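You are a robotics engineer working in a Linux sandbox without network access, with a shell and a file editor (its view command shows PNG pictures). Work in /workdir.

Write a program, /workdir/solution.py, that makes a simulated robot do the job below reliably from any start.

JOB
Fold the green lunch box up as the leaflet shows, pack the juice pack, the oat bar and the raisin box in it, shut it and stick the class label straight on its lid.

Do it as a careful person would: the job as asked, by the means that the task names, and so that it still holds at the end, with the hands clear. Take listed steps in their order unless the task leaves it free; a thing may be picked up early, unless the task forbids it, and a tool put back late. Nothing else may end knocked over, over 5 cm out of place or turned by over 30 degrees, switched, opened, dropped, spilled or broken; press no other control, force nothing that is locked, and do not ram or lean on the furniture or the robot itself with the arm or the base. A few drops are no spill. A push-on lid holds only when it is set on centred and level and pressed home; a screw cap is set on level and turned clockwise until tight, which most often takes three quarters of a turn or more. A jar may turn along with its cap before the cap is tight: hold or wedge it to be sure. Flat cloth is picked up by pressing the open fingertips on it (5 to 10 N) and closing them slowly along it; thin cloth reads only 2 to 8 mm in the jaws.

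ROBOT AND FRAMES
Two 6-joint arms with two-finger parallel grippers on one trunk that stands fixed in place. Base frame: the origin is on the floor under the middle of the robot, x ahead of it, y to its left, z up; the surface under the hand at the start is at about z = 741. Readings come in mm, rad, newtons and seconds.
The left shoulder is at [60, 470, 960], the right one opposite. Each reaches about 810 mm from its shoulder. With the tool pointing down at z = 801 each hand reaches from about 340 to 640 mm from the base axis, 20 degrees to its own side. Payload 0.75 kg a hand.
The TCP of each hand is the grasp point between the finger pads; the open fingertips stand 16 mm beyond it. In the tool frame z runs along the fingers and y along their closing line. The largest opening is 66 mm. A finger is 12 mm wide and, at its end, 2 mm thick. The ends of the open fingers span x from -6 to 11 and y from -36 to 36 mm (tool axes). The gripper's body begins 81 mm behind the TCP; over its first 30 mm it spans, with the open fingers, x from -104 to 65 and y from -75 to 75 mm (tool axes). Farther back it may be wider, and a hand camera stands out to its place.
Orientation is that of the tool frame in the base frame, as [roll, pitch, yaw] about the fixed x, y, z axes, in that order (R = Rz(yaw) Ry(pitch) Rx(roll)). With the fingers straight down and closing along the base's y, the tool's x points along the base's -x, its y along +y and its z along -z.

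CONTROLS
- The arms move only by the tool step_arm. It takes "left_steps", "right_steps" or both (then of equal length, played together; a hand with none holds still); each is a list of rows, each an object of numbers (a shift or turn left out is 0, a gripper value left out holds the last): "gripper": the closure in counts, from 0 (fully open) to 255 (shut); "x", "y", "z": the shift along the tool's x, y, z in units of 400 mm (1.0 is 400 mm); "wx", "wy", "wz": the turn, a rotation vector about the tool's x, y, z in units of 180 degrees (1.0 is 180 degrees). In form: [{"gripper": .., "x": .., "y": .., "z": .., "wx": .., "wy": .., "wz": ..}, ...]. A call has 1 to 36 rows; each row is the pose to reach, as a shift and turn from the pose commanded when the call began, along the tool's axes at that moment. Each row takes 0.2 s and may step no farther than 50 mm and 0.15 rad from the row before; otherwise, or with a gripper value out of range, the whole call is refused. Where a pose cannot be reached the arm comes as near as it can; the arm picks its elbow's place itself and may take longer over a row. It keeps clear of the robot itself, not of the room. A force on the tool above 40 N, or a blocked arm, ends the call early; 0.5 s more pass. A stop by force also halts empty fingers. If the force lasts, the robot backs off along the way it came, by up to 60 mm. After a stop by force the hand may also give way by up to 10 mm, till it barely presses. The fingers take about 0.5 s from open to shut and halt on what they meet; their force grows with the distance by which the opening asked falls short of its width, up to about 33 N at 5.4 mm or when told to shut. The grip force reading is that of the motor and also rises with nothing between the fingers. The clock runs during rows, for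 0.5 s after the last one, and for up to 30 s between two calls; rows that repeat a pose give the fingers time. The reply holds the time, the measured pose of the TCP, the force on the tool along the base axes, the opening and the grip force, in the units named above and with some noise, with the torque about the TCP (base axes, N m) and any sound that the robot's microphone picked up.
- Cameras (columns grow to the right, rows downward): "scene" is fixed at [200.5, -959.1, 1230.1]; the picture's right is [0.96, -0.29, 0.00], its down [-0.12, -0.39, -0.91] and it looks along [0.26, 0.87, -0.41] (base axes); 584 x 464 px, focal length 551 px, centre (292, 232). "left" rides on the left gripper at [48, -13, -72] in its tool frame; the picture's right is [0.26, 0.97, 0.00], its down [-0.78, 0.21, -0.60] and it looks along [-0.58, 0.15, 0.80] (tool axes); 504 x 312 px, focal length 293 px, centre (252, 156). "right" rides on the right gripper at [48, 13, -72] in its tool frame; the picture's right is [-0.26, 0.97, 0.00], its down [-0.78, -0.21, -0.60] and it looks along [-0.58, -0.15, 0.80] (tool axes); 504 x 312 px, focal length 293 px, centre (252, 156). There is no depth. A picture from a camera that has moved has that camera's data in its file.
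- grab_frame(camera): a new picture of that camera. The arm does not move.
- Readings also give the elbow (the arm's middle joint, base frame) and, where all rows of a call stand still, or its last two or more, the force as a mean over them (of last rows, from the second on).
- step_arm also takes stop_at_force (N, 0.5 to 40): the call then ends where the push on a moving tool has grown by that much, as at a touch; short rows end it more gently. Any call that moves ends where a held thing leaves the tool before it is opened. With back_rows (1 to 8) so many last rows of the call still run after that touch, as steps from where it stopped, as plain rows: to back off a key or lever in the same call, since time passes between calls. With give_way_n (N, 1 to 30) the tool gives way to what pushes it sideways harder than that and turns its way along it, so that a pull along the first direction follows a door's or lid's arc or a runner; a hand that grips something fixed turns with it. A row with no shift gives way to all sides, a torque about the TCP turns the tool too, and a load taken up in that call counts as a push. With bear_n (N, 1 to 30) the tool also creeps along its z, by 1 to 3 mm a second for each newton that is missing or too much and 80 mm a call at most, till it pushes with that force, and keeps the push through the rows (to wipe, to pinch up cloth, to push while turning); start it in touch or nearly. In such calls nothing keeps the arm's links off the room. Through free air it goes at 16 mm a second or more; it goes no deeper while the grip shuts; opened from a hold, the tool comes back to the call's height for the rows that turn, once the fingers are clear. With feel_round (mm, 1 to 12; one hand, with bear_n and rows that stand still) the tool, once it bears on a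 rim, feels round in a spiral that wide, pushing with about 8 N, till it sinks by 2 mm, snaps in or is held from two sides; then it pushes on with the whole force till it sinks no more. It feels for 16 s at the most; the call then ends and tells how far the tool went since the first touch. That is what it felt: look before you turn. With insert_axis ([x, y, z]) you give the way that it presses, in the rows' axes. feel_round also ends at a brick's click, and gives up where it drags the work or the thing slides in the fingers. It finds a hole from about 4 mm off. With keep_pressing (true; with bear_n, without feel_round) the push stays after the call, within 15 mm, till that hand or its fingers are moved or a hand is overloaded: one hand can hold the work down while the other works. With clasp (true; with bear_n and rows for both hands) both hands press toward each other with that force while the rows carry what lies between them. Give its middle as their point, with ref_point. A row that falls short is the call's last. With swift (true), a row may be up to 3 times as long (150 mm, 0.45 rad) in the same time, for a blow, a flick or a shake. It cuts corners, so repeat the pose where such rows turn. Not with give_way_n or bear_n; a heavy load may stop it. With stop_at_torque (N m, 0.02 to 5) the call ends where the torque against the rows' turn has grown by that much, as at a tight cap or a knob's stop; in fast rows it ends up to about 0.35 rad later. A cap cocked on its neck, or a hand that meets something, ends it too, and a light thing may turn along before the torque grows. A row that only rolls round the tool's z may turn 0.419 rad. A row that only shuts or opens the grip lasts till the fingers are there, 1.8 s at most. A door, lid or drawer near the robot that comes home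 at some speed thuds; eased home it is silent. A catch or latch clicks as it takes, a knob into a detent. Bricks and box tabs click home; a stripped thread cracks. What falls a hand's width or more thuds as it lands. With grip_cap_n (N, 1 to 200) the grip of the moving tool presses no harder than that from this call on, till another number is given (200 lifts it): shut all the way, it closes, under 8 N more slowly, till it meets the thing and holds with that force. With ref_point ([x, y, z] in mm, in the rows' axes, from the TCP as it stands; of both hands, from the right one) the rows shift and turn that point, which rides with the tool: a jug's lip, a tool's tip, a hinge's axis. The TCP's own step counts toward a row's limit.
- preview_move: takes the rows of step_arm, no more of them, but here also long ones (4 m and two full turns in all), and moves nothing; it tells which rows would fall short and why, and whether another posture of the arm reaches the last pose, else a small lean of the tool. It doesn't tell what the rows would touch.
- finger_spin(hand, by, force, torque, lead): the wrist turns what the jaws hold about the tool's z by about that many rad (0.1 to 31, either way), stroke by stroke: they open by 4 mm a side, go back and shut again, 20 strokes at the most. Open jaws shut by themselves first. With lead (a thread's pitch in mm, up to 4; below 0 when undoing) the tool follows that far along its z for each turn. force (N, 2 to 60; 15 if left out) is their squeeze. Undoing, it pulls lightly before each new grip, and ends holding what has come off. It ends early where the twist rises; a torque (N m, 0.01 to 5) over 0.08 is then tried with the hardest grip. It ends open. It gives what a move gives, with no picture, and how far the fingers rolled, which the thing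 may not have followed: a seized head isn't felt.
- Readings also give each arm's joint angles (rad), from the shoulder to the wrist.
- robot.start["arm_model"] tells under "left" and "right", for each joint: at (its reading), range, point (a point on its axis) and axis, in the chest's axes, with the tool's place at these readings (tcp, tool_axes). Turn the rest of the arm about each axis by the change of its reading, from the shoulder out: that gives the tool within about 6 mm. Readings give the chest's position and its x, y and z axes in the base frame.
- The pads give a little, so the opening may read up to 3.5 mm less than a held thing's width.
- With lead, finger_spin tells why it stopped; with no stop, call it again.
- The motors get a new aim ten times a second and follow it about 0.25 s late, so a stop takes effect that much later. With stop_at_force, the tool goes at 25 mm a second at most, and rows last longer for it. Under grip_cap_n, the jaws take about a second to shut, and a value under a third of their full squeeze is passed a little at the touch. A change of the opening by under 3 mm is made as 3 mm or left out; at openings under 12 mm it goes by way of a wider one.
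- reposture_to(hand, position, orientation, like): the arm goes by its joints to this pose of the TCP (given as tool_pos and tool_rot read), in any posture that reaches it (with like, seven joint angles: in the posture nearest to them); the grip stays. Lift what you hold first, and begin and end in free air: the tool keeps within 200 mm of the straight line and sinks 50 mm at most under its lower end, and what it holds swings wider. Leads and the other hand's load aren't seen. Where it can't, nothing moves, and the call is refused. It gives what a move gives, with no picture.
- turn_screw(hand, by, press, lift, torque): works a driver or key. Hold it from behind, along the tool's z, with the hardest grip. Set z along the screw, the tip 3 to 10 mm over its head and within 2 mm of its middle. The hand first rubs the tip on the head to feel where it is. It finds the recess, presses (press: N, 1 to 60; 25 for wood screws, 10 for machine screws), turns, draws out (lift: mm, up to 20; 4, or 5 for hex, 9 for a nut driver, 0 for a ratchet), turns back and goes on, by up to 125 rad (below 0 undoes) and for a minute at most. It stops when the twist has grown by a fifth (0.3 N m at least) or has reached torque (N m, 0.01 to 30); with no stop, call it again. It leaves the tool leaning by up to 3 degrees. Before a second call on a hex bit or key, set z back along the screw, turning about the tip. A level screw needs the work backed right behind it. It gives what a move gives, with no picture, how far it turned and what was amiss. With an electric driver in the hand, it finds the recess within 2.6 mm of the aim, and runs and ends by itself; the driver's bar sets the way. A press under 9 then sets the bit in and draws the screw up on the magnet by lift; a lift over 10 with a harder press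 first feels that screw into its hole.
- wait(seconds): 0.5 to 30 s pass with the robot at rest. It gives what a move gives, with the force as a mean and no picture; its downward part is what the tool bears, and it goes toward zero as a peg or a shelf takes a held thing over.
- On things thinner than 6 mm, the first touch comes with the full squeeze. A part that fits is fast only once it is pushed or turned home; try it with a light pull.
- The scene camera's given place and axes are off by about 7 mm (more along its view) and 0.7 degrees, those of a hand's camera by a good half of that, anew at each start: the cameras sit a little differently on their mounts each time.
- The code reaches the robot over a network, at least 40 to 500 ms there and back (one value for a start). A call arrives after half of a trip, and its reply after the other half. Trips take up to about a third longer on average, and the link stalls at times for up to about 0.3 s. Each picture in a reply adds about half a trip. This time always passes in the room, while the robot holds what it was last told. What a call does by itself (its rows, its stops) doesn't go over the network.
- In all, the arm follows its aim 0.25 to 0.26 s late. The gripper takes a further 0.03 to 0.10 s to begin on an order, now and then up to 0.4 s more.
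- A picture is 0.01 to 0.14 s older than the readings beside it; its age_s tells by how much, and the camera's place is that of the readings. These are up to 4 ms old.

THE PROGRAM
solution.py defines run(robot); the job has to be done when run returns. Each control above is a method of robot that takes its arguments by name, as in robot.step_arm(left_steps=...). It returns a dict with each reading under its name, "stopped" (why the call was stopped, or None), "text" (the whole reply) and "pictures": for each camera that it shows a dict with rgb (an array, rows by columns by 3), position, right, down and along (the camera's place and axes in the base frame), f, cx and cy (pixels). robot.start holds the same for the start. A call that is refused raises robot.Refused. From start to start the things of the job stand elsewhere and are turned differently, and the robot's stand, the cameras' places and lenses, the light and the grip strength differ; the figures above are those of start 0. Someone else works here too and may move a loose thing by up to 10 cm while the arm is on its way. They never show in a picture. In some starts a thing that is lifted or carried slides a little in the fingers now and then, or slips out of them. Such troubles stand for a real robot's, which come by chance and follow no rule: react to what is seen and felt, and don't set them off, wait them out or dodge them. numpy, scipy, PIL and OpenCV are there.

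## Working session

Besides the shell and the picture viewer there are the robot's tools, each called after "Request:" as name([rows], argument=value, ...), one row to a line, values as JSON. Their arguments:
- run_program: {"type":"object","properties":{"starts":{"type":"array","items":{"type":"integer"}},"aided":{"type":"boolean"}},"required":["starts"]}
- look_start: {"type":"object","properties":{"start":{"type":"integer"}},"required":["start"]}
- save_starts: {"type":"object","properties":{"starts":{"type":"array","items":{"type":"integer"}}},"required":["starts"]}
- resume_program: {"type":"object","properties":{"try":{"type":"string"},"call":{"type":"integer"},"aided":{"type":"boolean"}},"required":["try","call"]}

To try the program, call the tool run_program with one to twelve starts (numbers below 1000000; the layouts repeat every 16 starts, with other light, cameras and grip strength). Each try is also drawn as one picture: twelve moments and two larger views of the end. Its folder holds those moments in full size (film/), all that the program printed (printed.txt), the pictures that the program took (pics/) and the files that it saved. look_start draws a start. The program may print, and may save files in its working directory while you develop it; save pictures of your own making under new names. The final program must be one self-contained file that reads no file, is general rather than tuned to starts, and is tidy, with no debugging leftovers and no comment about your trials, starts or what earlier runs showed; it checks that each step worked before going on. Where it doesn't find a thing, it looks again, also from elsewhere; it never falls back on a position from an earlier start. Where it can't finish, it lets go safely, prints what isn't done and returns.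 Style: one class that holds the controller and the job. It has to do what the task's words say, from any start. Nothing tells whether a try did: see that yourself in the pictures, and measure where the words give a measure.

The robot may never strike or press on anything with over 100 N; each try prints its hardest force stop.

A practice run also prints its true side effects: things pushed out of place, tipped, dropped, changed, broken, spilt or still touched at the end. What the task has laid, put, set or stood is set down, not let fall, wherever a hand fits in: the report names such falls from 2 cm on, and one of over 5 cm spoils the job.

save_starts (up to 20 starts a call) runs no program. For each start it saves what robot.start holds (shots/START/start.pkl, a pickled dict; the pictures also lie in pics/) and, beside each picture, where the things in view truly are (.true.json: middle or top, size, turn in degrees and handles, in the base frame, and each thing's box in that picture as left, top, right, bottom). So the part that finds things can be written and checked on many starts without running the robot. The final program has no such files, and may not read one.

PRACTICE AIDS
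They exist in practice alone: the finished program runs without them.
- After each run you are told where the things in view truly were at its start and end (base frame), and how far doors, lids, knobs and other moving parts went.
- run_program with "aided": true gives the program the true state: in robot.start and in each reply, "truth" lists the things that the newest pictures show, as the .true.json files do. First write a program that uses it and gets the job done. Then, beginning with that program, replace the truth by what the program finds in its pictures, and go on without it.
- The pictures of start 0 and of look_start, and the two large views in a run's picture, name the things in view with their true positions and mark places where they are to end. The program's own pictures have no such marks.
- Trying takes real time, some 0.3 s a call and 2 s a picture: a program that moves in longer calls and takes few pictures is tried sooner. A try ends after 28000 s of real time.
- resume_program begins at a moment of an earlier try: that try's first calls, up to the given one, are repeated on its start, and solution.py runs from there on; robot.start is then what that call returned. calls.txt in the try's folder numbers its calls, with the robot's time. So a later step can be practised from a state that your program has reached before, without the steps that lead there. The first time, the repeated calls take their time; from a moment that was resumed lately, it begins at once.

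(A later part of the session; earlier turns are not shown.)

```bash
cd /workdir/dev && cp -r src src_v6 && cat > _e.py <<'E'
from ed import *
rep('''            edge = np.interp(lean, (42, 85), (133, 146)) * x, np.interp(lean, (42, 85), (102, 86)) * y
            return self.grip_legs(ear, edge, y * (90 - x * lean), flip, *ways, depth=22)
''','''            return self.ear_legs(ear, ways, lean, flip)
''')
rep('''        x, y = self.panels[ear].out[0], self.panels[wall].out[1]
        other, =''','''        other, =''')
rep('''    def dragging(self, places):''','''    def towing(self, places):
        """Slides the box along places by a front ear, as a last resort while the front wall is low."""
        ear, wall = self.ears_of('front')[0], max(self.angle('front') + 3, 18)

        def plan(**grip):
            poses = [self.pose_of(ear, {'front': wall, ear: a}) for a in spread(max(self.angle(ear), 64 - 1.2 * wall), 66, 6)]
            poses += list(standing(places, self.state[TABLE]) @ inv(self.footing()) @ poses[-1])
            return self.ear_legs(ear, [poses], **grip)

        def act(legs, **_):
            if self.lead(legs, dwell=0.5):
                self.state = self.placed(places[-1])
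            self.expect({ear: max(self.angle(ear), 33)}, 25, slide=20)

        needed = 'room' in self.done and wall < 50 and self.angle(ear) + self.angle('front') > 25
        return self.moving_along(Stroke('tow the box', plan, act, choices(lean=(35, 60, 85), flip=(1, -1)) * needed))

    def dragging(self, places):''')
rep('''    def lead(self, legs,''','''    def ear_legs(self, ear, ways, lean, flip):
        """Takes an ear by its tip, with the wrist leaning from the way that its wall points toward the way that it points."""
        x, y = self.panels[ear].out[0], self.panels[self.panels[ear].parent].out[1]
        edge = np.interp(lean, (42, 85), (133, 146)) * x, np.interp(lean, (42, 85), (102, 86)) * y
        return self.grip_legs(ear, edge, y * (90 - x * lean), flip, *ways, depth=22)

    def lead(self, legs,''')
rep('for way in (self.sliding, self.dragging):','for way in (self.sliding, self.towing, self.dragging):')
rep('| (way == self.sliding))','| (way != self.dragging))')
rep("* needed))","if needed else []))")
E
python3 _e.py && python3 build.py < std.py && timeout 560 ./mall.sh 8 26; for i in 8 26; do grep -E "^DO|Setb" /tmp/mo_$i.txt | cut -c1-100 | head -24; tail -2 /tmp/mo_$i.txt; done
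```

```text
8:44/7/3 26:50/9/3 
DO 36 t51 drag box l 0 90 @309 389 -36 r262/-18
DO 48 t60 lift right front ear l 52 12 -1 @329 329 -36 r304/-8
DO 75 t87 take oat bar l 0 180 @329 329 -36 r304/-8
DO 81 t103 set oat bar aside l [295 793] @329 329 -36 r304/-8
DO 90 t119 take juice pack l 0 180 @329 329 -36 r304/-8
DO 96 t133 set juice pack aside l [318 658] @329 329 -36 r304/-8
DO 104 t144 take raisin box l 0 0 @329 329 -36 r304/-8
DO 110 t152 set raisin box aside l [510 104] @329 329 -36 r304/-8
DO 114 t159 tow box l 35 1 @329 329 -36 r304/-8
DO 131 t176 fold front l 65 35 1 @369 329 -66 r340/-41
DO 150 t193 fold front l 140 62 35 25 1 @369 329 -66 r340/-41
DO 172 t213 lift left back ear l 52 0 -1 @369 329 -66 r340/-41
DO 196 t227 slide box l [82 87] 28 0 1 @369 329 -66 r340/-41
DO 213 t250 fold back l 145 42 1 @389 309 -86 r366/-60
DO 236 t280 slide box l [82 87] 28 25 1 @389 309 -86 r366/-60
DO 254 t298 fold left front ear l 142 10 1 @389 309 94 r366/120
DO 272 t322 fold left back ear l 120 43 1 @389 309 94 r366/120
DO 290 t344 fold right front ear l 142 10 -1 @389 309 94 r366/120
DO 308 t367 fold right back ear l 120 45 -1 @389 309 94 r366/120
DO 326 t385 fold right outer l 53 0 -1 @389 309 94 r366/120
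DO 346 t402 slide box l [82 87] -28 0 1 @389 309 94 r366/120
DO 364 t427 fold left outer l 53 0 -1 @409 329 -106 r376/-84
DO 384 t452 fold right outer l 94 6 10 -1 @409 329 -106 r376/-84
DO 403 t470 slide box l [82 87] 28 0 1 @409 329 -106 r376/-84
== MARK end 749 t 825.4 cpu 57

DO 52 t83 drag box l 0 90 @265 114 -68 r411/-8
DO 65 t88 lift right front ear l 52 -12 1 @325 194 -68 r383/-22
DO 89 t106 fold front r 65 60 1 @325 194 -68 r715/-136
DO 109 t124 feel table r 0 0 @325 194 -68 r715/-136
DO 115 t128 feel table r 20 0 @325 194 -68 r715/-136
DO 121 t134 feel table r 0 60 @325 194 -68 r715/-136
DO 127 t140 feel table r 20 120 @325 194 -68 r715/-136
DO 136 t150 take juice pack r 0 0 @325 194 -68 r715/-136
DO 142 t160 set juice pack aside r [ 459 -449] @325 194 -68 r715/-136
DO 149 t172 take raisin box r 0 180 @325 194 -68 r715/-136
DO 155 t183 set raisin box aside r [ 573 -388] @325 194 -68 r715/-136
DO 162 t204 take oat bar l -12 0 @325 194 -68 r383/-22
DO 169 t217 set oat bar aside l [617 411] @325 194 -68 r383/-22
DO 173 t232 tow box r 60 -1 @325 194 -68 r715/-136
DO 191 t258 fold front l 140 62 35 0 1 @365 134 -48 r454/-0
DO 215 t280 lift left back ear l 45 0 1 @365 134 -48 r454/-0
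DO 239 t297 slide box l [82 87] 28 0 1 @365 134 -48 r454/-0
DO 256 t321 fold back l 145 42 -1 @325 114 -88 r444/-35
DO 280 t352 drag box l 28 90 @325 114 -88 r444/-35
DO 297 t362 fold left front ear l 142 10 1 @345 -46 -88 r589/-27
DO 315 t390 fold right front ear r 142 10 -1 @345 -46 -88 r511/-144
DO 334 t417 slide box r [82 87] 28 0 -1 @345 -46 -88 r511/-144
DO 352 t437 fold left back ear r 120 45 1 @345 -286 92 r339/59
DO 370 t456 fold left outer r 53 0 1 @345 -286 92 r339/59
== MARK end 855 t 960.2 cpu 106
```

Request:
run_program(starts=[8,26,10,11,13,18,21,23], aided=true)

```text
start 8: the program ran to its end; ended at 1768 s after 774 calls; force stops 0; side effects: none; picture: runs/121_start8/film.png
truly, at the start (base frame, mm): green lunch box middle [309.0, 389.0, 743.0], turned -36.0 degrees; juice pack middle [539.0, 123.0, 756.0], turned -56.0 degrees; green lunch box inside top [312.0, 392.0, 744.0], turned -36.0 degrees; oat bar middle [674.0, 371.0, 750.0], turned -138.0 degrees; raisin box middle [554.0, 323.0, 750.0], turned 130.0 degrees; class label middle [126.0, 695.0, 816.0], turned -65.0 degrees; green lunch box right front ear middle [357.0, 253.0, 743.0], turned to -0.0 degrees (shut 90.0, open 0.0); green lunch box back wall middle [358.0, 456.0, 743.0], turned to -0.0 degrees (shut 90.0, open 0.0); green lunch box left back ear middle [262.0, 525.0, 743.0], turned to 0.0 degrees (shut 90.0, open 0.0); green lunch box front wall middle [260.0, 322.0, 743.0], turned to 0.0 degrees (shut 90.0, open 0.0); green lunch box left outer wall middle [206.0, 464.0, 743.0], turned to -0.0 degrees (shut 90.0, open 0.0); green lunch box lid middle [407.0, 522.0, 743.0], turned to -0.0 degrees (shut 90.0, open 0.0); green lunch box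 right back ear middle [453.0, 385.0, 743.0], turned to 0.0 degrees (shut 90.0, open 0.0); green lunch box right outer wall middle [412.0, 314.0, 743.0], turned to -0.0 degrees (shut 90.0, open 0.0); green lunch box left wall top middle [180.0, 484.0, 743.0], turned to 0.0 degrees (shut 90.0, open 0.0); green lunch box left front ear middle [165.0, 393.0, 743.0], turned to -0.0 degrees (shut 90.0, open 0.0)
truly, at the end (base frame, mm): green lunch box middle [388.0, 410.0, 743.0], turned 1.0 degrees; class label middle [404.0, 414.0, 800.0], turned -177.0 degrees; green lunch box left wall top middle [293.0, 407.0, 801.0], turned to 85.1 degrees (shut 90.0, open 0.0); green lunch box left lid wing middle [301.0, 408.0, 777.0], turned to 89.0 degrees (shut 90.0, open 0.0); green lunch box left inner wall middle [297.0, 407.0, 773.0], turned to 94.2 degrees (shut 90.0, open 0.0); green lunch box lid middle [388.0, 410.0, 798.0], turned to 91.4 degrees (shut 90.0, open 0.0); green lunch box left outer wall middle [290.0, 407.0, 772.0], turned to 89.5 degrees (shut 90.0, open 0.0); green lunch box tuck flap middle [390.0, 358.0, 770.0], turned to 88.2 degrees (shut 90.0, open 0.0); green lunch box front wall middle [390.0, 355.0, 771.0], turned to 89.3 degrees (shut 90.0, open 0.0); green lunch box right wall top middle [484.0, 412.0, 801.0], turned to 84.1 degrees (shut 90.0, open 0.0); green lunch box right lid wing middle [476.0, 412.0, 777.0], turned to 89.0 degrees (shut 90.0, open 0.0); green lunch box right inner wall middle [480.0, 412.0, 773.0], turned to 95.2 degrees (shut 90.0, open 0.0); green lunch box right outer wall middle [487.0, 412.0, 772.0], turned to 89.5 degrees (shut 90.0, open 0.0); label feeder middle [165.0, 713.0, 779.0], turned -65.0 degrees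; leaflet middle [598.0, 662.0, 874.0], turned -28.0 degrees
truly, parts that move: green lunch box right front ear turns from 90 (shut) to 0 (open) degrees: -0 at the start, -17.3 to 143.8 on the way, 89.5 at the end; green lunch box back wall turns from 90 (shut) to 0 (open) degrees: -0 at the start, -0.3 to 138.8 on the way, 91.2 at the end; green lunch box left back ear turns from 90 (shut) to 0 (open) degrees: 0 at the start, -1.4 to 129.8 on the way, 89.4 at the end; green lunch box front wall turns from 90 (shut) to 0 (open) degrees: 0 at the start, 0 to 143.1 on the way, 89.3 at the end; green lunch box left outer wall turns from 90 (shut) to 0 (open) degrees: -0 at the start, -0 to 92.3 on the way, 89.5 at the end; green lunch box lid turns from 90 (shut) to 0 (open) degrees: -0 at the start, -2.1 to 91.5 on the way, 91.4 at the end; green lunch box right back ear turns from 90 (shut) to 0 (open) degrees: 0 at the start, -4.1 to 131.3 on the way, 89.5 at the end; green lunch box right outer wall turns from 90 (shut) to 0 (open) degrees: -0 at the start, -0.3 to 91.1 on the way, 89.5 at the end

start 26: the program ran to its end; ended at 1177 s after 534 calls; force stops 1, the hardest at 59 N; side effects: none; picture: runs/121_start26/film.png
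truly, at the start (base frame, mm): green lunch box middle [265.0, 114.0, 735.0], turned -68.0 degrees; juice pack middle [503.0, -309.0, 748.0], turned -115.0 degrees; green lunch box inside top [269.0, 116.0, 736.0], turned -68.0 degrees; oat bar middle [488.0, -93.0, 742.0], turned 72.0 degrees; raisin box middle [338.0, -225.0, 742.0], turned 89.0 degrees; class label middle [337.0, 435.0, 809.0], turned -52.0 degrees; green lunch box right inner wall middle [336.0, -64.0, 735.0], turned to 0.0 degrees (shut 90.0, open 0.0); green lunch box right wall top middle [324.0, -34.0, 735.0], turned to 0.0 degrees (shut 90.0, open 0.0); green lunch box right outer wall middle [312.0, -4.0, 735.0], turned to -0.0 degrees (shut 90.0, open 0.0); green lunch box right front ear middle [233.0, -26.0, 735.0], turned to -0.0 degrees (shut 90.0, open 0.0); green lunch box right back ear middle [385.0, 34.0, 735.0], turned to 0.0 degrees (shut 90.0, open 0.0); green lunch box back wall middle [342.0, 145.0, 735.0], turned to -0.0 degrees (shut 90.0, open 0.0); green lunch box left back ear middle [297.0, 255.0, 735.0], turned to 0.0 degrees (shut 90.0, open 0.0); green lunch box lid middle [418.0, 175.0, 735.0], turned to -0.0 degrees (shut 90.0, open 0.0); green lunch box left outer wall middle [218.0, 233.0, 735.0], turned to -0.0 degrees (shut 90.0, open 0.0); green lunch box right lid wing middle [459.0, 75.0, 735.0], turned to 0.0 degrees (shut 90.0, open 0.0)
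truly, at the end (base frame, mm): green lunch box middle [328.0, -97.0, 735.0], turned 89.0 degrees; juice pack middle [472.0, -438.0, 748.0], turned -41.0 degrees; green lunch box inside top [324.0, -97.0, 736.0], turned 89.0 degrees; oat bar middle [372.0, -429.0, 742.0], turned 143.0 degrees; raisin box middle [587.0, -371.0, 742.0], turned -35.0 degrees; class label middle [337.0, 435.0, 809.0], turned -52.0 degrees; label feeder middle [371.0, 462.0, 771.0], turned -52.0 degrees; green lunch box left inner wall middle [324.0, -259.0, 803.0], turned to 0.7 degrees (shut 90.0, open 0.0); green lunch box left lid wing middle [234.0, -203.0, 839.0], turned to 1.2 degrees (shut 90.0, open 0.0); green lunch box left wall top middle [325.0, -237.0, 780.0], turned to 0.5 degrees (shut 90.0, open 0.0); green lunch box left outer wall middle [325.0, -215.0, 756.0], turned to 46.8 degrees (shut 90.0, open 0.0); green lunch box left back ear middle [284.0, -196.0, 769.0], turned to 76.5 degrees (shut 90.0, open 0.0); green lunch box left front ear middle [358.0, -194.0, 764.0], turned to 85.0 degrees (shut 90.0, open 0.0); green lunch box tuck flap middle [209.0, -94.0, 912.0], turned to 0.0 degrees (shut 90.0, open 0.0); green lunch box lid middle [236.0, -95.0, 839.0], turned to -0.9 degrees (shut 90.0, open 0.0)
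truly, parts that move: green lunch box right inner wall turns from 90 (shut) to 0 (open) degrees: 0 at the start, -1.8 to 1.4 on the way, -1.6 at the end; green lunch box right wall top turns from 90 (shut) to 0 (open) degrees: 0 at the start, -2.2 to 2.6 on the way, -1.6 at the end; green lunch box right outer wall turns from 90 (shut) to 0 (open) degrees: -0 at the start, -0.3 to 53.1 on the way, 20.6 at the end; green lunch box right front ear turns from 90 (shut) to 0 (open) degrees: -0 at the start, -22 to 135.9 on the way, 69.7 at the end; green lunch box right back ear turns from 90 (shut) to 0 (open) degrees: 0 at the start, -1.7 to 125.8 on the way, 73.5 at the end; green lunch box back wall turns from 90 (shut) to 0 (open) degrees: -0 at the start, -0 to 138.6 on the way, 70.6 at the end; green lunch box left back ear turns from 90 (shut) to 0 (open) degrees: 0 at the start, -3.4 to 130.2 on the way, 76.5 at the end; green lunch box lid turns from 90 (shut) to 0 (open) degrees: -0 at the start, -0.9 to 0.6 on the way, -0.9 at the end

start 10: the program ran to its end; ended at 427 s after 235 calls; force stops 0; side effects: none; picture: runs/121_start10/film.png
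truly, at the start (base frame, mm): green lunch box middle [195.0, 639.0, 743.0], turned -23.0 degrees; juice pack middle [663.0, 507.0, 757.0], turned -70.0 degrees; green lunch box inside top [197.0, 642.0, 745.0], turned -23.0 degrees; oat bar middle [500.0, 650.0, 750.0], turned 118.0 degrees; raisin box middle [487.0, 450.0, 751.0], turned 134.0 degrees; class label middle [19.0, 917.0, 817.0], turned -7.0 degrees; green lunch box right front ear middle [272.0, 517.0, 743.0], turned to -0.0 degrees (shut 90.0, open 0.0); green lunch box right inner wall middle [371.0, 563.0, 743.0], turned to 0.0 degrees (shut 90.0, open 0.0); green lunch box right wall top middle [342.0, 576.0, 743.0], turned to 0.0 degrees (shut 90.0, open 0.0); green lunch box right outer wall middle [312.0, 588.0, 743.0], turned to -0.0 degrees (shut 90.0, open 0.0); green lunch box front wall middle [163.0, 563.0, 743.0], turned to 0.0 degrees (shut 90.0, open 0.0); green lunch box right back ear middle [337.0, 667.0, 743.0], turned to 0.0 degrees (shut 90.0, open 0.0)
truly, at the end (base frame, mm): green lunch box middle [237.0, 658.0, 743.0], turned -43.0 degrees; juice pack middle [663.0, 507.0, 757.0], turned -70.0 degrees; green lunch box inside top [240.0, 660.0, 745.0], turned -43.0 degrees; oat bar middle [500.0, 650.0, 750.0], turned 118.0 degrees; raisin box middle [487.0, 450.0, 751.0], turned 134.0 degrees; class label middle [19.0, 917.0, 817.0], turned -7.0 degrees; green lunch box right front ear middle [268.0, 517.0, 743.0], turned to 0.0 degrees (shut 90.0, open 0.0); green lunch box right wall top middle [354.0, 549.0, 743.0], turned to 0.0 degrees (shut 90.0, open 0.0); green lunch box right outer wall middle [331.0, 571.0, 743.0], turned to 0.0 degrees (shut 90.0, open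 0.0); green lunch box right inner wall middle [377.0, 527.0, 743.0], turned to 0.0 degrees (shut 90.0, open 0.0); green lunch box front wall middle [181.0, 597.0, 743.0], turned to 0.0 degrees (shut 90.0, open 0.0); green lunch box right back ear middle [380.0, 637.0, 743.0], turned to 0.0 degrees (shut 90.0, open 0.0); green lunch box back wall middle [294.0, 718.0, 743.0], turned to -0.0 degrees (shut 90.0, open 0.0); green lunch box left front ear middle [95.0, 679.0, 743.0], turned to 0.0 degrees (shut 90.0, open 0.0); green lunch box right lid wing middle [429.0, 705.0, 743.0], turned to 0.0 degrees (shut 90.0, open 0.0); green lunch box left outer wall middle [144.0, 744.0, 743.0], turned to -0.0 degrees (shut 90.0, open 0.0)
truly, parts that move: green lunch box right front ear turns from 90 (shut) to 0 (open) degrees: -0 at the start, -0 to 0.9 on the way, 0 at the end; green lunch box right inner wall turns from 90 (shut) to 0 (open) degrees: 0 at the start, 0 to 0 on the way, 0 at the end; green lunch box right wall top turns from 90 (shut) to 0 (open) degrees: 0 at the start, 0 to 0 on the way, 0 at the end; green lunch box right outer wall turns from 90 (shut) to 0 (open) degrees: -0 at the start, -0 to -0 on the way, 0 at the end; green lunch box front wall turns from 90 (shut) to 0 (open) degrees: 0 at the start, 0 to 0 on the way, 0 at the end; green lunch box right back ear turns from 90 (shut) to 0 (open) degrees: 0 at the start, 0 to 0 on the way, 0 at the end; green lunch box back wall turns from 90 (shut) to 0 (open) degrees: -0 at the start, -0 to -0 on the way, -0 at the end; green lunch box left front ear turns from 90 (shut) to 0 (open) degrees: -0 at the start, -0 to -0 on the way, 0 at the end

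start 11: the program ran to its end; ended at 1675 s after 894 calls; force stops 0; side effects: none; picture: runs/121_start11/film.png
truly, at the start (base frame, mm): green lunch box middle [377.0, -28.0, 735.0], turned -81.0 degrees; juice pack middle [428.0, -304.0, 749.0], turned -70.0 degrees; green lunch box inside top [381.0, -27.0, 737.0], turned -81.0 degrees; oat bar middle [562.0, -238.0, 742.0], turned -161.0 degrees; raisin box middle [548.0, -399.0, 743.0], turned 58.0 degrees; class label middle [521.0, 297.0, 809.0], turned -50.0 degrees; green lunch box left outer wall middle [357.0, 98.0, 735.0], turned to -0.0 degrees (shut 90.0, open 0.0); green lunch box left wall top middle [352.0, 130.0, 735.0], turned to 0.0 degrees (shut 90.0, open 0.0); green lunch box left inner wall middle [347.0, 161.0, 735.0], turned to 0.0 degrees (shut 90.0, open 0.0); green lunch box left front ear middle [278.0, 77.0, 735.0], turned to -0.0 degrees (shut 90.0, open 0.0); green lunch box right inner wall middle [406.0, -217.0, 735.0], turned to 0.0 degrees (shut 90.0, open 0.0); green lunch box left back ear middle [439.0, 102.0, 735.0], turned to 0.0 degrees (shut 90.0, open 0.0); green lunch box right wall top middle [401.0, -186.0, 735.0], turned to 0.0 degrees (shut 90.0, open 0.0); green lunch box front wall middle [295.0, -41.0, 735.0], turned to 0.0 degrees (shut 90.0, open 0.0); green lunch box right outer wall middle [396.0, -154.0, 735.0], turned to -0.0 degrees (shut 90.0, open 0.0); green lunch box right front ear middle [314.0, -158.0, 735.0], turned to -0.0 degrees (shut 90.0, open 0.0)
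truly, at the end (base frame, mm): green lunch box middle [451.0, -351.0, 735.0], turned -160.0 degrees; juice pack middle [402.0, -373.0, 752.0], turned -160.0 degrees; oat bar middle [455.0, -352.0, 745.0], turned 22.0 degrees; raisin box middle [508.0, -345.0, 746.0], turned 22.0 degrees; class label middle [521.0, 297.0, 809.0], turned -50.0 degrees; green lunch box right wall top middle [362.0, -384.0, 794.0], turned to 83.6 degrees (shut 90.0, open 0.0); green lunch box right lid wing middle [369.0, -382.0, 771.0], turned to 88.9 degrees (shut 90.0, open 0.0); green lunch box right back ear middle [372.0, -412.0, 762.0], turned to 89.5 degrees (shut 90.0, open 0.0); green lunch box right outer wall middle [359.0, -385.0, 764.0], turned to 89.6 degrees (shut 90.0, open 0.0); green lunch box right inner wall middle [366.0, -383.0, 765.0], turned to 95.7 degrees (shut 90.0, open 0.0); green lunch box right front ear middle [352.0, -355.0, 763.0], turned to 89.5 degrees (shut 90.0, open 0.0); green lunch box lid middle [452.0, -352.0, 792.0], turned to 90.2 degrees (shut 90.0, open 0.0); green lunch box back wall middle [470.0, -402.0, 764.0], turned to 91.3 degrees (shut 90.0, open 0.0); green lunch box tuck flap middle [434.0, -303.0, 765.0], turned to 89.4 degrees (shut 90.0, open 0.0); green lunch box front wall middle [433.0, -300.0, 764.0], turned to 89.1 degrees (shut 90.0, open 0.0); green lunch box left wall top middle [541.0, -319.0, 794.0], turned to 80.7 degrees (shut 90.0, open 0.0)
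truly, parts that move: green lunch box left outer wall turns from 90 (shut) to 0 (open) degrees: -0 at the start, -0 to 91.5 on the way, 89.6 at the end; green lunch box left wall top turns from 90 (shut) to 0 (open) degrees: 0 at the start, 0 to 82.3 on the way, 80.7 at the end; green lunch box left inner wall turns from 90 (shut) to 0 (open) degrees: 0 at the start, 0 to 122.1 on the way, 98.5 at the end; green lunch box left front ear turns from 90 (shut) to 0 (open) degrees: -0 at the start, -30.8 to 142 on the way, 89.5 at the end; green lunch box right inner wall turns from 90 (shut) to 0 (open) degrees: 0 at the start, 0 to 99.6 on the way, 95.7 at the end; green lunch box left back ear turns from 90 (shut) to 0 (open) degrees: 0 at the start, -7.2 to 130.7 on the way, 89.5 at the end; green lunch box right wall top turns from 90 (shut) to 0 (open) degrees: 0 at the start, 0 to 98 on the way, 83.6 at the end; green lunch box front wall turns from 90 (shut) to 0 (open) degrees: 0 at the start, 0 to 149.2 on the way, 89.1 at the end

start 13: the program ran to its end; ended at 1785 s after 833 calls; force stops 0; side effects: none; picture: runs/121_start13/film.png
truly, at the start (base frame, mm): green lunch box middle [417.0, -10.0, 735.0], turned 72.0 degrees; juice pack middle [352.0, -359.0, 749.0], turned -95.0 degrees; green lunch box inside top [413.0, -9.0, 737.0], turned 72.0 degrees; oat bar middle [495.0, -327.0, 742.0], turned 31.0 degrees; raisin box middle [261.0, -193.0, 743.0], turned 53.0 degrees; class label middle [493.0, 400.0, 809.0], turned -64.0 degrees; green lunch box back wall middle [337.0, 15.0, 735.0], turned to -0.0 degrees (shut 90.0, open 0.0); green lunch box right back ear middle [375.0, 127.0, 735.0], turned to 0.0 degrees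 (shut 90.0, open 0.0); green lunch box right lid wing middle [292.0, 143.0, 735.0], turned to 0.0 degrees (shut 90.0, open 0.0); green lunch box lid middle [260.0, 40.0, 735.0], turned to -0.0 degrees (shut 90.0, open 0.0); green lunch box right outer wall middle [455.0, 111.0, 735.0], turned to -0.0 degrees (shut 90.0, open 0.0); green lunch box right wall top middle [465.0, 142.0, 735.0], turned to 0.0 degrees (shut 90.0, open 0.0); green lunch box tuck flap middle [186.0, 63.0, 735.0], turned to -0.0 degrees (shut 90.0, open 0.0); green lunch box right inner wall middle [475.0, 172.0, 735.0], turned to 0.0 degrees (shut 90.0, open 0.0); green lunch box left back ear middle [303.0, -99.0, 735.0], turned to 0.0 degrees (shut 90.0, open 0.0); green lunch box left lid wing middle [227.0, -63.0, 735.0], turned to 0.0 degrees (shut 90.0, open 0.0)
truly, at the end (base frame, mm): class label middle [376.0, 32.0, 793.0], turned -108.0 degrees; label feeder middle [532.0, 419.0, 771.0], turned -64.0 degrees
truly, parts that move: green lunch box back wall turns from 90 (shut) to 0 (open) degrees: -0 at the start, -0.5 to 140.4 on the way, 91.2 at the end; green lunch box right back ear turns from 90 (shut) to 0 (open) degrees: 0 at the start, -9.1 to 130.3 on the way, 89.5 at the end; green lunch box right lid wing turns from 90 (shut) to 0 (open) degrees: 0 at the start, 0 to 138.9 on the way, 89 at the end; green lunch box lid turns from 90 (shut) to 0 (open) degrees: -0 at the start, -1.1 to 91.5 on the way, 91.4 at the end; green lunch box right outer wall turns from 90 (shut) to 0 (open) degrees: -0 at the start, -0.6 to 91.4 on the way, 89.6 at the end; green lunch box right wall top turns from 90 (shut) to 0 (open) degrees: 0 at the start, 0 to 98.2 on the way, 83.3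 at the end; green lunch box tuck flap turns from 90 (shut) to 0 (open) degrees: -0 at the start, -6.1 to 117.7 on the way, 88.2 at the end; green lunch box right inner wall turns from 90 (shut) to 0 (open) degrees: 0 at the start, 0 to 99.6 on the way, 95.9 at the end

start 18: the program ran to its end; ended at 1482 s after 762 calls; force stops 0; side effects: none; picture: runs/121_start18/film.png
truly, at the start (base frame, mm): green lunch box middle [380.0, 20.0, 741.0], turned -60.0 degrees; juice pack middle [421.0, -337.0, 755.0], turned -39.0 degrees; green lunch box inside top [383.0, 22.0, 743.0], turned -60.0 degrees; oat bar middle [661.0, -124.0, 748.0], turned -51.0 degrees; raisin box middle [653.0, -288.0, 749.0], turned 53.0 degrees; class label middle [530.0, 372.0, 815.0], turned -98.0 degrees; green lunch box left outer wall middle [316.0, 131.0, 741.0], turned to -0.0 degrees (shut 90.0, open 0.0); green lunch box left wall top middle [299.0, 158.0, 741.0], turned to 0.0 degrees (shut 90.0, open 0.0); green lunch box left front ear middle [250.0, 82.0, 741.0], turned to -0.0 degrees (shut 90.0, open 0.0); green lunch box left back ear middle [391.0, 164.0, 741.0], turned to 0.0 degrees (shut 90.0, open 0.0); green lunch box left inner wall middle [283.0, 186.0, 741.0], turned to 0.0 degrees (shut 90.0, open 0.0); green lunch box front wall middle [309.0, -21.0, 741.0], turned to 0.0 degrees (shut 90.0, open 0.0); green lunch box back wall middle [452.0, 62.0, 741.0], turned to -0.0 degrees (shut 90.0, open 0.0); green lunch box left lid wing middle [468.0, 197.0, 741.0], turned to 0.0 degrees (shut 90.0, open 0.0); green lunch box right front ear middle [369.0, -123.0, 741.0], turned to -0.0 degrees (shut 90.0, open 0.0); green lunch box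 lid middle [522.0, 104.0, 741.0], turned to -0.0 degrees (shut 90.0, open 0.0)
truly, at the end (base frame, mm): class label middle [423.0, 90.0, 799.0], turned -105.0 degrees; green lunch box left wall top middle [454.0, 190.0, 800.0], turned to 82.9 degrees (shut 90.0, open 0.0); label feeder middle [572.0, 366.0, 777.0], turned -98.0 degrees; green lunch box left outer wall middle [455.0, 193.0, 771.0], turned to 89.6 degrees (shut 90.0, open 0.0); green lunch box left inner wall middle [453.0, 187.0, 772.0], turned to 96.3 degrees (shut 90.0, open 0.0); green lunch box left lid wing middle [453.0, 182.0, 776.0], turned to 89.0 degrees (shut 90.0, open 0.0)
truly, parts that move: green lunch box left outer wall turns from 90 (shut) to 0 (open) degrees: -0 at the start, -0 to 91.9 on the way, 89.6 at the end; green lunch box left wall top turns from 90 (shut) to 0 (open) degrees: 0 at the start, -0.1 to 97.9 on the way, 82.9 at the end; green lunch box left front ear turns from 90 (shut) to 0 (open) degrees: -0 at the start, -16.4 to 135.9 on the way, 89.5 at the end; green lunch box left back ear turns from 90 (shut) to 0 (open) degrees: 0 at the start, -2.1 to 130 on the way, 89.5 at the end; green lunch box left inner wall turns from 90 (shut) to 0 (open) degrees: 0 at the start, 0 to 100.3 on the way, 96.3 at the end; green lunch box front wall turns from 90 (shut) to 0 (open) degrees: 0 at the start, 0 to 143.8 on the way, 89.3 at the end; green lunch box back wall turns from 90 (shut) to 0 (open) degrees: -0 at the start, -0 to 139.3 on the way, 91.1 at the end; green lunch box left lid wing turns from 90 (shut) to 0 (open) degrees: 0 at the start, 0 to 142.4 on the way, 89 at the end

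start 21: the program ran to its end; ended at 882 s after 456 calls; force stops 1, the hardest at 51 N; side effects: none; picture: runs/121_start21/film.png
truly, at the start (base frame, mm): green lunch box middle [339.0, 361.0, 749.0], turned -39.0 degrees; juice pack middle [656.0, 225.0, 763.0], turned 80.0 degrees; green lunch box inside top [341.0, 365.0, 751.0], turned -39.0 degrees; oat bar middle [691.0, 366.0, 756.0], turned -83.0 degrees; raisin box middle [554.0, 603.0, 757.0], turned -116.0 degrees; class label middle [141.0, 721.0, 823.0], turned -24.0 degrees; label feeder middle [158.0, 760.0, 785.0], turned -24.0 degrees; green lunch box right front ear middle [379.0, 223.0, 749.0], turned to -0.0 degrees (shut 90.0, open 0.0); green lunch box front wall middle [286.0, 298.0, 749.0], turned to 0.0 degrees (shut 90.0, open 0.0); green lunch box right inner wall middle [487.0, 240.0, 749.0], turned to 0.0 degrees (shut 90.0, open 0.0); green lunch box right wall top middle [462.0, 260.0, 749.0], turned to 0.0 degrees (shut 90.0, open 0.0); green lunch box right outer wall middle [437.0, 280.0, 749.0], turned to -0.0 degrees (shut 90.0, open 0.0); green lunch box left lid wing middle [360.0, 558.0, 749.0], turned to 0.0 degrees (shut 90.0, open 0.0); leaflet middle [560.0, 798.0, 880.0], turned -28.0 degrees; green lunch box left inner wall middle [191.0, 483.0, 749.0], turned to 0.0 degrees (shut 90.0, open 0.0)
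truly, at the end (base frame, mm): green lunch box middle [408.0, 425.0, 749.0], turned 82.0 degrees; juice pack middle [656.0, 225.0, 763.0], turned 80.0 degrees; green lunch box inside top [404.0, 425.0, 751.0], turned 82.0 degrees; oat bar middle [691.0, 366.0, 756.0], turned -83.0 degrees; raisin box middle [556.0, 606.0, 757.0], turned -116.0 degrees; green lunch box tuck flap middle [347.0, 433.0, 937.0], turned to 0.0 degrees (shut 90.0, open 0.0); green lunch box lid middle [350.0, 433.0, 860.0], turned to -0.2 degrees (shut 90.0, open 0.0); green lunch box right lid wing middle [365.0, 540.0, 860.0], turned to -1.3 degrees (shut 90.0, open 0.0); green lunch box left lid wing middle [335.0, 326.0, 860.0], turned to 1.1 degrees (shut 90.0, open 0.0); green lunch box back wall middle [353.0, 432.0, 778.0], turned to 87.8 degrees (shut 90.0, open 0.0); green lunch box right inner wall middle [426.0, 550.0, 824.0], turned to 66.7 degrees (shut 90.0, open 0.0); green lunch box right back ear middle [391.0, 525.0, 778.0], turned to 84.6 degrees (shut 90.0, open 0.0); green lunch box left wall top middle [394.0, 330.0, 808.0], turned to 78.5 degrees (shut 90.0, open 0.0); green lunch box right wall top middle [428.0, 561.0, 796.0], turned to 1.2 degrees (shut 90.0, open 0.0); green lunch box right outer wall middle [425.0, 540.0, 772.0], turned to 50.1 degrees (shut 90.0, open 0.0); green lunch box right front ear middle [453.0, 516.0, 778.0], turned to 84.8 degrees (shut 90.0, open 0.0)
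truly, parts that move: green lunch box right front ear turns from 90 (shut) to 0 (open) degrees: -0 at the start, -43.7 to 143.1 on the way, 84.8 at the end; green lunch box front wall turns from 90 (shut) to 0 (open) degrees: 0 at the start, -1.7 to 152.2 on the way, 88.1 at the end; green lunch box right inner wall turns from 90 (shut) to 0 (open) degrees: 0 at the start, 0 to 112.4 on the way, 66.7 at the end; green lunch box right wall top turns from 90 (shut) to 0 (open) degrees: 0 at the start, 0 to 14 on the way, 1.2 at the end; green lunch box right outer wall turns from 90 (shut) to 0 (open) degrees: -0 at the start, -0 to 90.4 on the way, 50.1 at the end; green lunch box left lid wing turns from 90 (shut) to 0 (open) degrees: 0 at the start, 0 to 1.2 on the way, 1.1 at the end; green lunch box left inner wall turns from 90 (shut) to 0 (open) degrees: 0 at the start, 0 to 117.2 on the way, 100.7 at the end; green lunch box left outer wall turns from 90 (shut) to 0 (open) degrees: -0 at the start, -0 to 91.4 on the way, 89.6 at the end

start 23: the program ran to its end; ended at 1551 s after 887 calls; force stops 1, the hardest at 40 N; side effects: none; picture: runs/121_start23/film.png
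truly, at the start (base frame, mm): green lunch box middle [533.0, -575.0, 745.0], turned 66.0 degrees; juice pack middle [38.0, -779.0, 758.0], turned -172.0 degrees; green lunch box inside top [530.0, -573.0, 746.0], turned 66.0 degrees; oat bar middle [239.0, -631.0, 752.0], turned 114.0 degrees; raisin box middle [165.0, -885.0, 752.0], turned -156.0 degrees; class label middle [751.0, -509.0, 818.0], turned -146.0 degrees; green lunch box tuck flap middle [311.0, -478.0, 745.0], turned to -0.0 degrees (shut 90.0, open 0.0); green lunch box right lid wing middle [425.0, -410.0, 745.0], turned to 0.0 degrees (shut 90.0, open 0.0); green lunch box lid middle [383.0, -509.0, 745.0], turned to -0.0 degrees (shut 90.0, open 0.0); green lunch box left lid wing middle [339.0, -608.0, 745.0], turned to 0.0 degrees (shut 90.0, open 0.0); green lunch box back wall middle [457.0, -542.0, 745.0], turned to -0.0 degrees (shut 90.0, open 0.0); green lunch box right back ear middle [506.0, -433.0, 745.0], turned to 0.0 degrees (shut 90.0, open 0.0); green lunch box left back ear middle [411.0, -651.0, 745.0], turned to 0.0 degrees (shut 90.0, open 0.0); green lunch box right outer wall middle [584.0, -458.0, 745.0], turned to -0.0 degrees (shut 90.0, open 0.0)
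truly, at the end (base frame, mm): class label middle [319.0, -691.0, 802.0], turned -19.0 degrees; green lunch box front wall middle [349.0, -646.0, 773.0], turned to 89.3 degrees (shut 90.0, open 0.0); green lunch box right inner wall middle [244.0, -667.0, 775.0], turned to 97.9 degrees (shut 90.0, open 0.0); green lunch box lid middle [331.0, -697.0, 800.0], turned to 91.4 degrees (shut 90.0, open 0.0); green lunch box left wall top middle [421.0, -728.0, 803.0], turned to 79.2 degrees (shut 90.0, open 0.0); green lunch box left inner wall middle [417.0, -727.0, 775.0], turned to 100.0 degrees (shut 90.0, open 0.0); green lunch box left outer wall middle [424.0, -729.0, 774.0], turned to 89.6 degrees (shut 90.0, open 0.0)
truly, parts that move: green lunch box tuck flap turns from 90 (shut) to 0 (open) degrees: -0 at the start, -5.7 to 119.6 on the way, 88.1 at the end; green lunch box right lid wing turns from 90 (shut) to 0 (open) degrees: 0 at the start, -21.9 to 143.5 on the way, 89 at the end; green lunch box lid turns from 90 (shut) to 0 (open) degrees: -0 at the start, -4.4 to 91.4 on the way, 91.4 at the end; green lunch box left lid wing turns from 90 (shut) to 0 (open) degrees: 0 at the start, -1.1 to 142.9 on the way, 89 at the end; green lunch box back wall turns from 90 (shut) to 0 (open) degrees: -0 at the start, -1.4 to 139 on the way, 91.2 at the end; green lunch box right back ear turns from 90 (shut) to 0 (open) degrees: 0 at the start, -5.9 to 127.3 on the way, 89.5 at the end; green lunch box left back ear turns from 90 (shut) to 0 (open) degrees: 0 at the start, -2.9 to 129.3 on the way, 89.5 at the end; green lunch box right outer wall turns from 90 (shut) to 0 (open) degrees: -0 at the start, -0 to 91.3 on the way, 89.6 at the end
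```

```bash
cd /workdir/dev && N=12 ./sum.sh 121
```

```text
# 121_start10: drag lift-rfe drag lift-rfe drag drag lift-rfe drag drag lift-rfe drag drag drag lift-rfe lift-rfe 
find0 9 feeder 70 0.86 [ 17.8 -21.9  -1. ] -6
find4 29 juice pack 70 0.92 [ 4.2 14.6 -0.7] 0
Not done: folding the box
# 121_start11: f f f f take-rb set-rba take-jp set-jpa take-ob set-oba lift-rfe lift-rfe f tow f lift-rbe lift-rbe b lfe rfe slide lbe lo rbe slide lo ro ro drag right lock-lw slide lock-rw take-jp pack-jp take-rb pack-rb take-ob pack-ob lw rw slide lw rw f shut 
obs58 416 srr FAIL 36/181 mv 0 0  | d[ 53.6 -15.7   2.8] -10.0 t0 ba=72 lfe=71 lbe=76 lo=38 lt=1 rfe=84 ro=47 
obs70 625 sr FAIL 2/2 mv 0 0  | d[-2.5 -1.8  2.9] -0.0 t0 rt=84 ri=96
obs72 647 sr FAIL 8/9 mv 0 0  | d[-0.5 -3.2  2.9] -0.0 t0 fl=0 lw=1 rt=84
obs74 658 sr FAIL 9/10 mv 0 0  | d[-1.3 -2.7  2.9] -0.4 t0 lw=1 rt=84
obs76 679 sr FAIL 2/3 mv 0 0  | d[-0.6 -2.7  2.9] -0.2 t0 rt=84 ri=96
obs78 690 sr FAIL 2/3 mv 0 0  | d[-2.7 -3.   2.9] -0.3 t0 rt=84 ri=96
find22 694 oat bar 50 0.70 [-0.8 -1.5 -5.9] 1
obs89 760 sr FAIL 1/24 mv 0 0  | d[-0.3 -1.3  2.9] 0.6 t0 
obs91 768 sr FAIL 1/23 mv 0 0  | d[-0.4  1.4  2.9] 0.5 t0 lw=70
Setback in shutting the lid: there is no room to fold the flap
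Setback in shutting the lid: there is no room to fold the flap
Setback in shutting the lid: there is no room to fold the flap
Not done: shutting the lid
# 121_start13: f f f take-jp take-jp set-jpa take-ob set-oba take-rb set-rba drag lift-lfe lift-lfe f f lift-lbe slide b lfe lbe lo rfe slide lo rbe slide ro ro slide lo right lock-lw lock-rw take-jp take-jp pack-jp take-rb pack-rb take-ob pack-ob lw rw f shut drag take-l stick press 
Setback in folding the box: the fingers missed the juice pack
Setback in packing the juice pack: stopped in row 6 (right hand): the held thing left the tool; the commanded 
find26 651 oat bar 50 0.75 [ 3.3 -1.6 -4.6] 0
The label lies on the lid, 1 degrees from straight.
# 121_start18: f f f take-rb set-rba take-jp set-jpa take-ob set-oba lift-rfe f tow f lift-rbe b lfe rfe slide lbe lo lo slide rbe ro ro right lock-rw slide lock-lw take-jp pack-jp take-rb pack-rb take-ob pack-ob lw rw slide lw rw f shut drag take-l stick press 
The label lies on the lid, 1 degrees from straight.
# 121_start21: lift-rfe lift-rfe drag f f lift-rbe lift-rbe slide b lfe rbe slide lbe rfe ro slide lo ro slide lo right lock-lw lock-rw 
  ! 444 stopped in row 3 (left hand): the force on the tool passed its limit at 51 N (the readings are from af
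Not done: folding the box
# 121_start23: lift-lfe lift-rfe lift-rfe drag drag drag f f lift-rbe slide b lfe rfe rbe slide ro ro slide lbe lo lo slide right lock-lw slide lock-rw take-jp take-jp pack-jp take-rb pack-rb take-ob set-oba take-ob pack-ob lw rw slide lw rw f shut take-l stick press 
  ! 185 stopped in row 8 (right hand): the force on the tool passed its limit at 40 N (the readings are from a
Setback in packing the juice pack: the fingers missed the juice pack
find10 587 juice pack 70 0.47 FAIL
obs66 598 sr FAIL 13/15 mv 0 0  | d[-3.2  4.6  1.1] 0.1 t0 lid=-0 li=100 lw=1
obs68 609 sr FAIL 12/13 mv 0 0  | d[-4.1  5.3  1.1] 0.3 t0 lid=-0 lt=79 li=100 lw=1
find17 642 oat bar 70 0.10 FAIL
obs72 669 sr FAIL 14/15 mv 0 0  | d[-2.8  3.6  1.1] 0.4 t0 lt=79 li=100 lw=1
obs74 680 sr FAIL 9/10 mv 0 0  | d[-3.9  5.1  1.1] 0.7 t0 lid=-0 lt=79 li=100 lw=1
obs78 707 sr FAIL 11/13 mv 0 0  | d[-2.8  3.4  1. ] 0.3 t0 lid=-1 li=100 lw=70 rw=-9
The label lies on the lid, 0 degrees from straight.
# 121_start26: drag drag lift-rfe lift-rfe f f f f take-jp set-jpa take-rb set-rba take-ob set-oba tow f tow f lift-lbe slide b slide lfe lfe lbe lo lo rfe slide rbe slide ro slide ro ro ro ro ro 
find0 9 feeder 70 0.88 [-7.9 -9.2 -3.8] -6
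find4 44 juice pack 70 0.11 FAIL
  ! 45 stopped in row 14 (left hand): the force on the tool passed its limit at 59 N (the readings are from af
find5 48 juice pack 70 0.06 FAIL
find6 50 juice pack 70 0.04 FAIL
find7 52 juice pack 70 0.02 FAIL
find8 54 juice pack 70 0.09 FAIL
find9 57 juice pack 70 0.16 FAIL
find10 59 juice pack 70 0.15 FAIL
find11 61 juice pack 70 0.91 [16.4 -1.5 -1.4] -2
find15 153 juice pack 70 0.90 [16.4 -1.5 -2.1] -1
Not done: folding the box
# 121_start8: drag lift-rfe lift-rfe lift-rfe take-ob set-oba take-jp set-jpa take-rb take-rb set-rba tow f f lift-rbe slide b rfe rbe ro slide lfe ro slide lbe slide lo lo right lock-lw slide lock-rw take-jp pack-jp take-rb pack-rb take-ob pack-ob lw rw slide lw rw f shut take-l stick press 
Setback in folding the box: stopped in row 5 (left hand): the held thing left the tool; the commanded pose is 
find14 143 raisin box 70 0.50 FAIL
The label lies on the lid, 1 degrees from straight.
```

```bash
cd /workdir/runs && cut -c1-150 121_start10/out.txt | head -80; cat ../dev/pv.py
```

```text
obs0 3 s ok 97/98 mv 1 -0  | d[-7.7 -8.2  0.2] 0.0 t0 
obs1 6 s ok 96/96 mv 1 -0  | d[-7.7 -8.5  0.5] -0.0 t0 
find0 9 feeder 70 0.86 [ 17.8 -21.9  -1. ] -6
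obs2 11 l ok 91/96 mv 7 -0  | d[-6.7 -2.1 -0.4] 0.4 t0 
obs3 13 l ok 56/64 mv 7 0  | d[-4.9 -9.1 -0.1] 0.1 t0 
obs4 15 l ok 44/61 mv 1 -0  | d[-5.  -8.2 -0.4] 0.2 t0 
obs5 17 l ok 28/37 mv 8 -0  | d[-11.   -3.4  -1.7] 0.3 t0 
obs6 19 l ok 40/47 mv 1 0  | d[-10.7  -4.    1.6] 0.3 t0 
obs7 21 l ok 16/17 mv 1 0  | d[-11.9  -4.6   0.4] 0.2 t0 
obs8 24 l ok 41/42 mv 0 -0  | d[-11.9  -4.6   0.5] 0.2 t0 
obs9 26 l ok 73/79 mv 0 -0  | d[-11.8  -4.8   0.2] 0.2 t0 
find4 29 juice pack 70 0.92 [ 4.2 14.6 -0.7] 0
obs10 41 sl ok 129/130 mv 0 -0  | d[-11.6  -4.7   0.2] 0.3 t0 
DO 38 t114 drag box l 0 90 @208 639 -23 r224/-72
obs11 49 sl ok 135/136 mv 12 0  | d[-11.6  -3.7   0.2] -0.1 t0 
obs12 53 sl ok 171/180 mv 0 0  | d[-11.6  -4.1   0.2] -0.2 t0 
DO 50 t128 lift right front ear l 52 -12 1 @256 623 -23 r249/-61
obs13 62 sl ok 171/181 mv 11 -2 rfe:2 | d[-10.8  -5.    0.3] -0.1 t0 rfe=-0
  = 64 t148 w66.0 p0 box -11 -5 0 0
obs14 67 sl ok 113/114 mv 0 0  | d[-11.   -5.2   0.4] -0.2 t0 
DO 64 t157 drag box l 28 0 @248 631 -25 r248/-65
obs15 73 sl ok 116/116 mv 5 -0  | d[-11.7  -5.9   0.4] 0.3 t0 
obs16 77 sl ok 172/183 mv 1 -0  | d[-11.9  -5.3   0.4] 0.4 t0 
DO 74 t171 lift right front ear l 52 -12 1 @263 633 -25 r260/-64
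obs17 90 sl ok 177/189 mv 24 -4 rfe:15 | d[-11.   -5.7   0.4] -0.3 t0 rfe=-0
  = 92 t196 w65.8 p0 box -11 -6 0 0
obs18 95 sl ok 135/139 mv 0 -0  | d[-10.9  -5.7   0.4] -0.3 t0 rfe=-0
DO 92 t202 drag box l 0 90 @246 650 -30 r259/-74
obs19 101 sl ok 140/143 mv 28 -0  | d[-10.6  -5.5   0.4] -0.1 t0 rfe=0
obs20 105 sl ok 133/141 mv 0 0  | d[-10.9  -5.7   0.4] -0.2 t0 rfe=0
DO 102 t217 drag box l 28 135 @246 649 -30 r258/-74
obs21 111 sl ok 132/140 mv 18 0  | d[-11.   -6.    0.4] -0.5 t0 rfe=0
obs22 115 sl ok 167/179 mv 1 0 rfe:6 | d[-11.6  -5.9   0.4] -0.5 t0 rfe=0
DO 112 t230 lift right front ear l 45 -12 1 @254 640 -30 r258/-71
obs23 128 sl ok 180/189 mv 24 -5 rfe:14 | d[-10.5  -6.6   0.4] 0.4 t0 rfe=0
  = 130 t254 w65.5 p0 box -10 -7 0 0
obs24 133 sl ok 116/117 mv 0 -0  | d[-10.6  -6.8   0.4] 0.4 t0 
DO 130 t262 drag box l 28 0 @238 658 -34 r258/-81
obs25 141 sl ok 130/139 mv 36 1  | d[-10.1  -6.3   0.4] 0.2 t0 rfe=0
obs26 145 sl ok 133/143 mv 0 -0  | d[-9.7 -6.5  0.2] 0.2 t0 lo=0 rfe=0
DO 142 t284 drag box l 28 180 @254 645 -33 r261/-75
obs27 151 sl ok 140/149 mv 20 -0  | d[-10.1  -7.1   0.2] 0.4 t0 lo=0
obs28 155 sl ok 170/183 mv 1 0 rfe:5 | d[-10.9  -6.6   0. ] 0.4 t0 rfe=0
DO 152 t300 lift right front ear l 45 -12 1 @261 639 -33 r262/-73
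obs29 168 sl ok 179/190 mv 25 -5 rfe:13 | d[-10.5  -7.9   0.1] 0.2 t0 lo=0 rfe=-0
  = 170 t324 w66.0 p0 box -10 -8 0 0
obs30 173 sl ok 142/143 mv 0 -0  | d[-10.2  -7.8   0.1] 0.2 t0 lo=0 rfe=-0
DO 170 t331 drag box l 0 90 @245 658 -38 r263/-84
obs31 179 sl ok 145/146 mv 27 -0  | d[-9.8 -6.8  0.1] 0.3 t0 lo=0
obs32 183 sl ok 134/140 mv 0 0  | d[-10.   -7.2   0.1] 0.2 t0 lo=0
DO 180 t346 drag box l 28 135 @245 657 -38 r263/-83
obs33 189 sl ok 135/142 mv 19 0  | d[-9.9 -8.   0.1] 0.0 t0 lo=0
obs34 193 sl ok 134/141 mv 1 -0  | d[-10.3  -8.4   0.1] 0.1 t0 
DO 190 t360 drag box l 28 180 @251 649 -38 r262/-81
obs35 199 sl ok 141/149 mv 15 -0  | d[-10.8  -8.2   0.1] 0.4 t0 
obs36 203 sl ok 172/182 mv 0 0 rfe:4 | d[-10.8  -7.9   0.1] 0.4 t0 rfe=0
DO 200 t375 lift right front ear l 52 -12 1 @260 640 -38 r263/-79
obs37 214 sl ok 175/184 mv 12 -3 rfe:20 | d[-9.5 -7.9  0.1] -0.1 t0 rfe=0
  = 216 t398 w65.8 p0 box -9 -8 0 0
obs38 219 sl ok 160/171 mv 0 0 rfe:15 | d[-9.9 -7.6  0.1] -0.1 t0 rfe=0
DO 216 t402 lift right front ear l 45 -12 1 @254 650 -41 r265/-84
obs39 232 sl ok 176/185 mv 9 -2 rfe:20 | d[-9.3 -8.3  0.1] 0.0 t0 fr=0 lfe=0 lo=-0 rfe=0
  = 234 t421 w65.8 p0 box -9 -8 0 0
Not done: folding the box
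Not done: packing the juice pack
Not done: packing the raisin box
Not done: packing the oat bar
Not done: shutting the lid
Not done: sticking the label on
Not done: pressing the label down
== MARK end 235 t 426.7 cpu 51
# pv.py run cols scale n... : logged pictures by call number -> /tmp/m.png ; optional crop x0,y0,x1,y1 in CROP
import sys,glob,os,cv2,numpy as np
d=min(glob.glob(f'/workdir/runs/{sys.argv[1]}*'),key=len); cols=int(sys.argv[2]); k=float(sys.argv[3])
F=sorted(glob.glob(d+'/pics/*.png'),key=lambda f:int(f.split('/')[-1].split('_')[0])); K=[int(l.split()[0]) for l in open(d+'/calls.txt') if 'grab_frame' in l]
ims=[]
for n in map(int,sys.argv[4:]):
    n=min(K[-len(F):],key=lambda m:abs(m-n)); im=cv2.imread(F[K.index(n)-len(K)])
    if os.environ.get('CROP') and im.shape[0]>400: x0,y0,x1,y1=map(int,os.environ['CROP'].split(',')); im=im[y0:y1,x0:x1]
    im=cv2.resize(im,None,fx=k,fy=k,interpolation=cv2.INTER_CUBIC if k>1 else cv2.INTER_AREA); cv2.putText(im,str(n),(2,12),0,.45,(0,255,255),1); ims.append(im)
h=max(i.shape[0] for i in ims);w=max(i.shape[1] for i in ims)
W=np.zeros((h*((len(ims)+cols-1)//cols),w*min(cols,len(ims)),3),np.uint8)
for k,i in enumerate(ims): W[h*(k//cols):][:i.shape[0],w*(k%cols):][:,:i.shape[1]]=i
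cv2.imwrite('/tmp/m.png',W)
```

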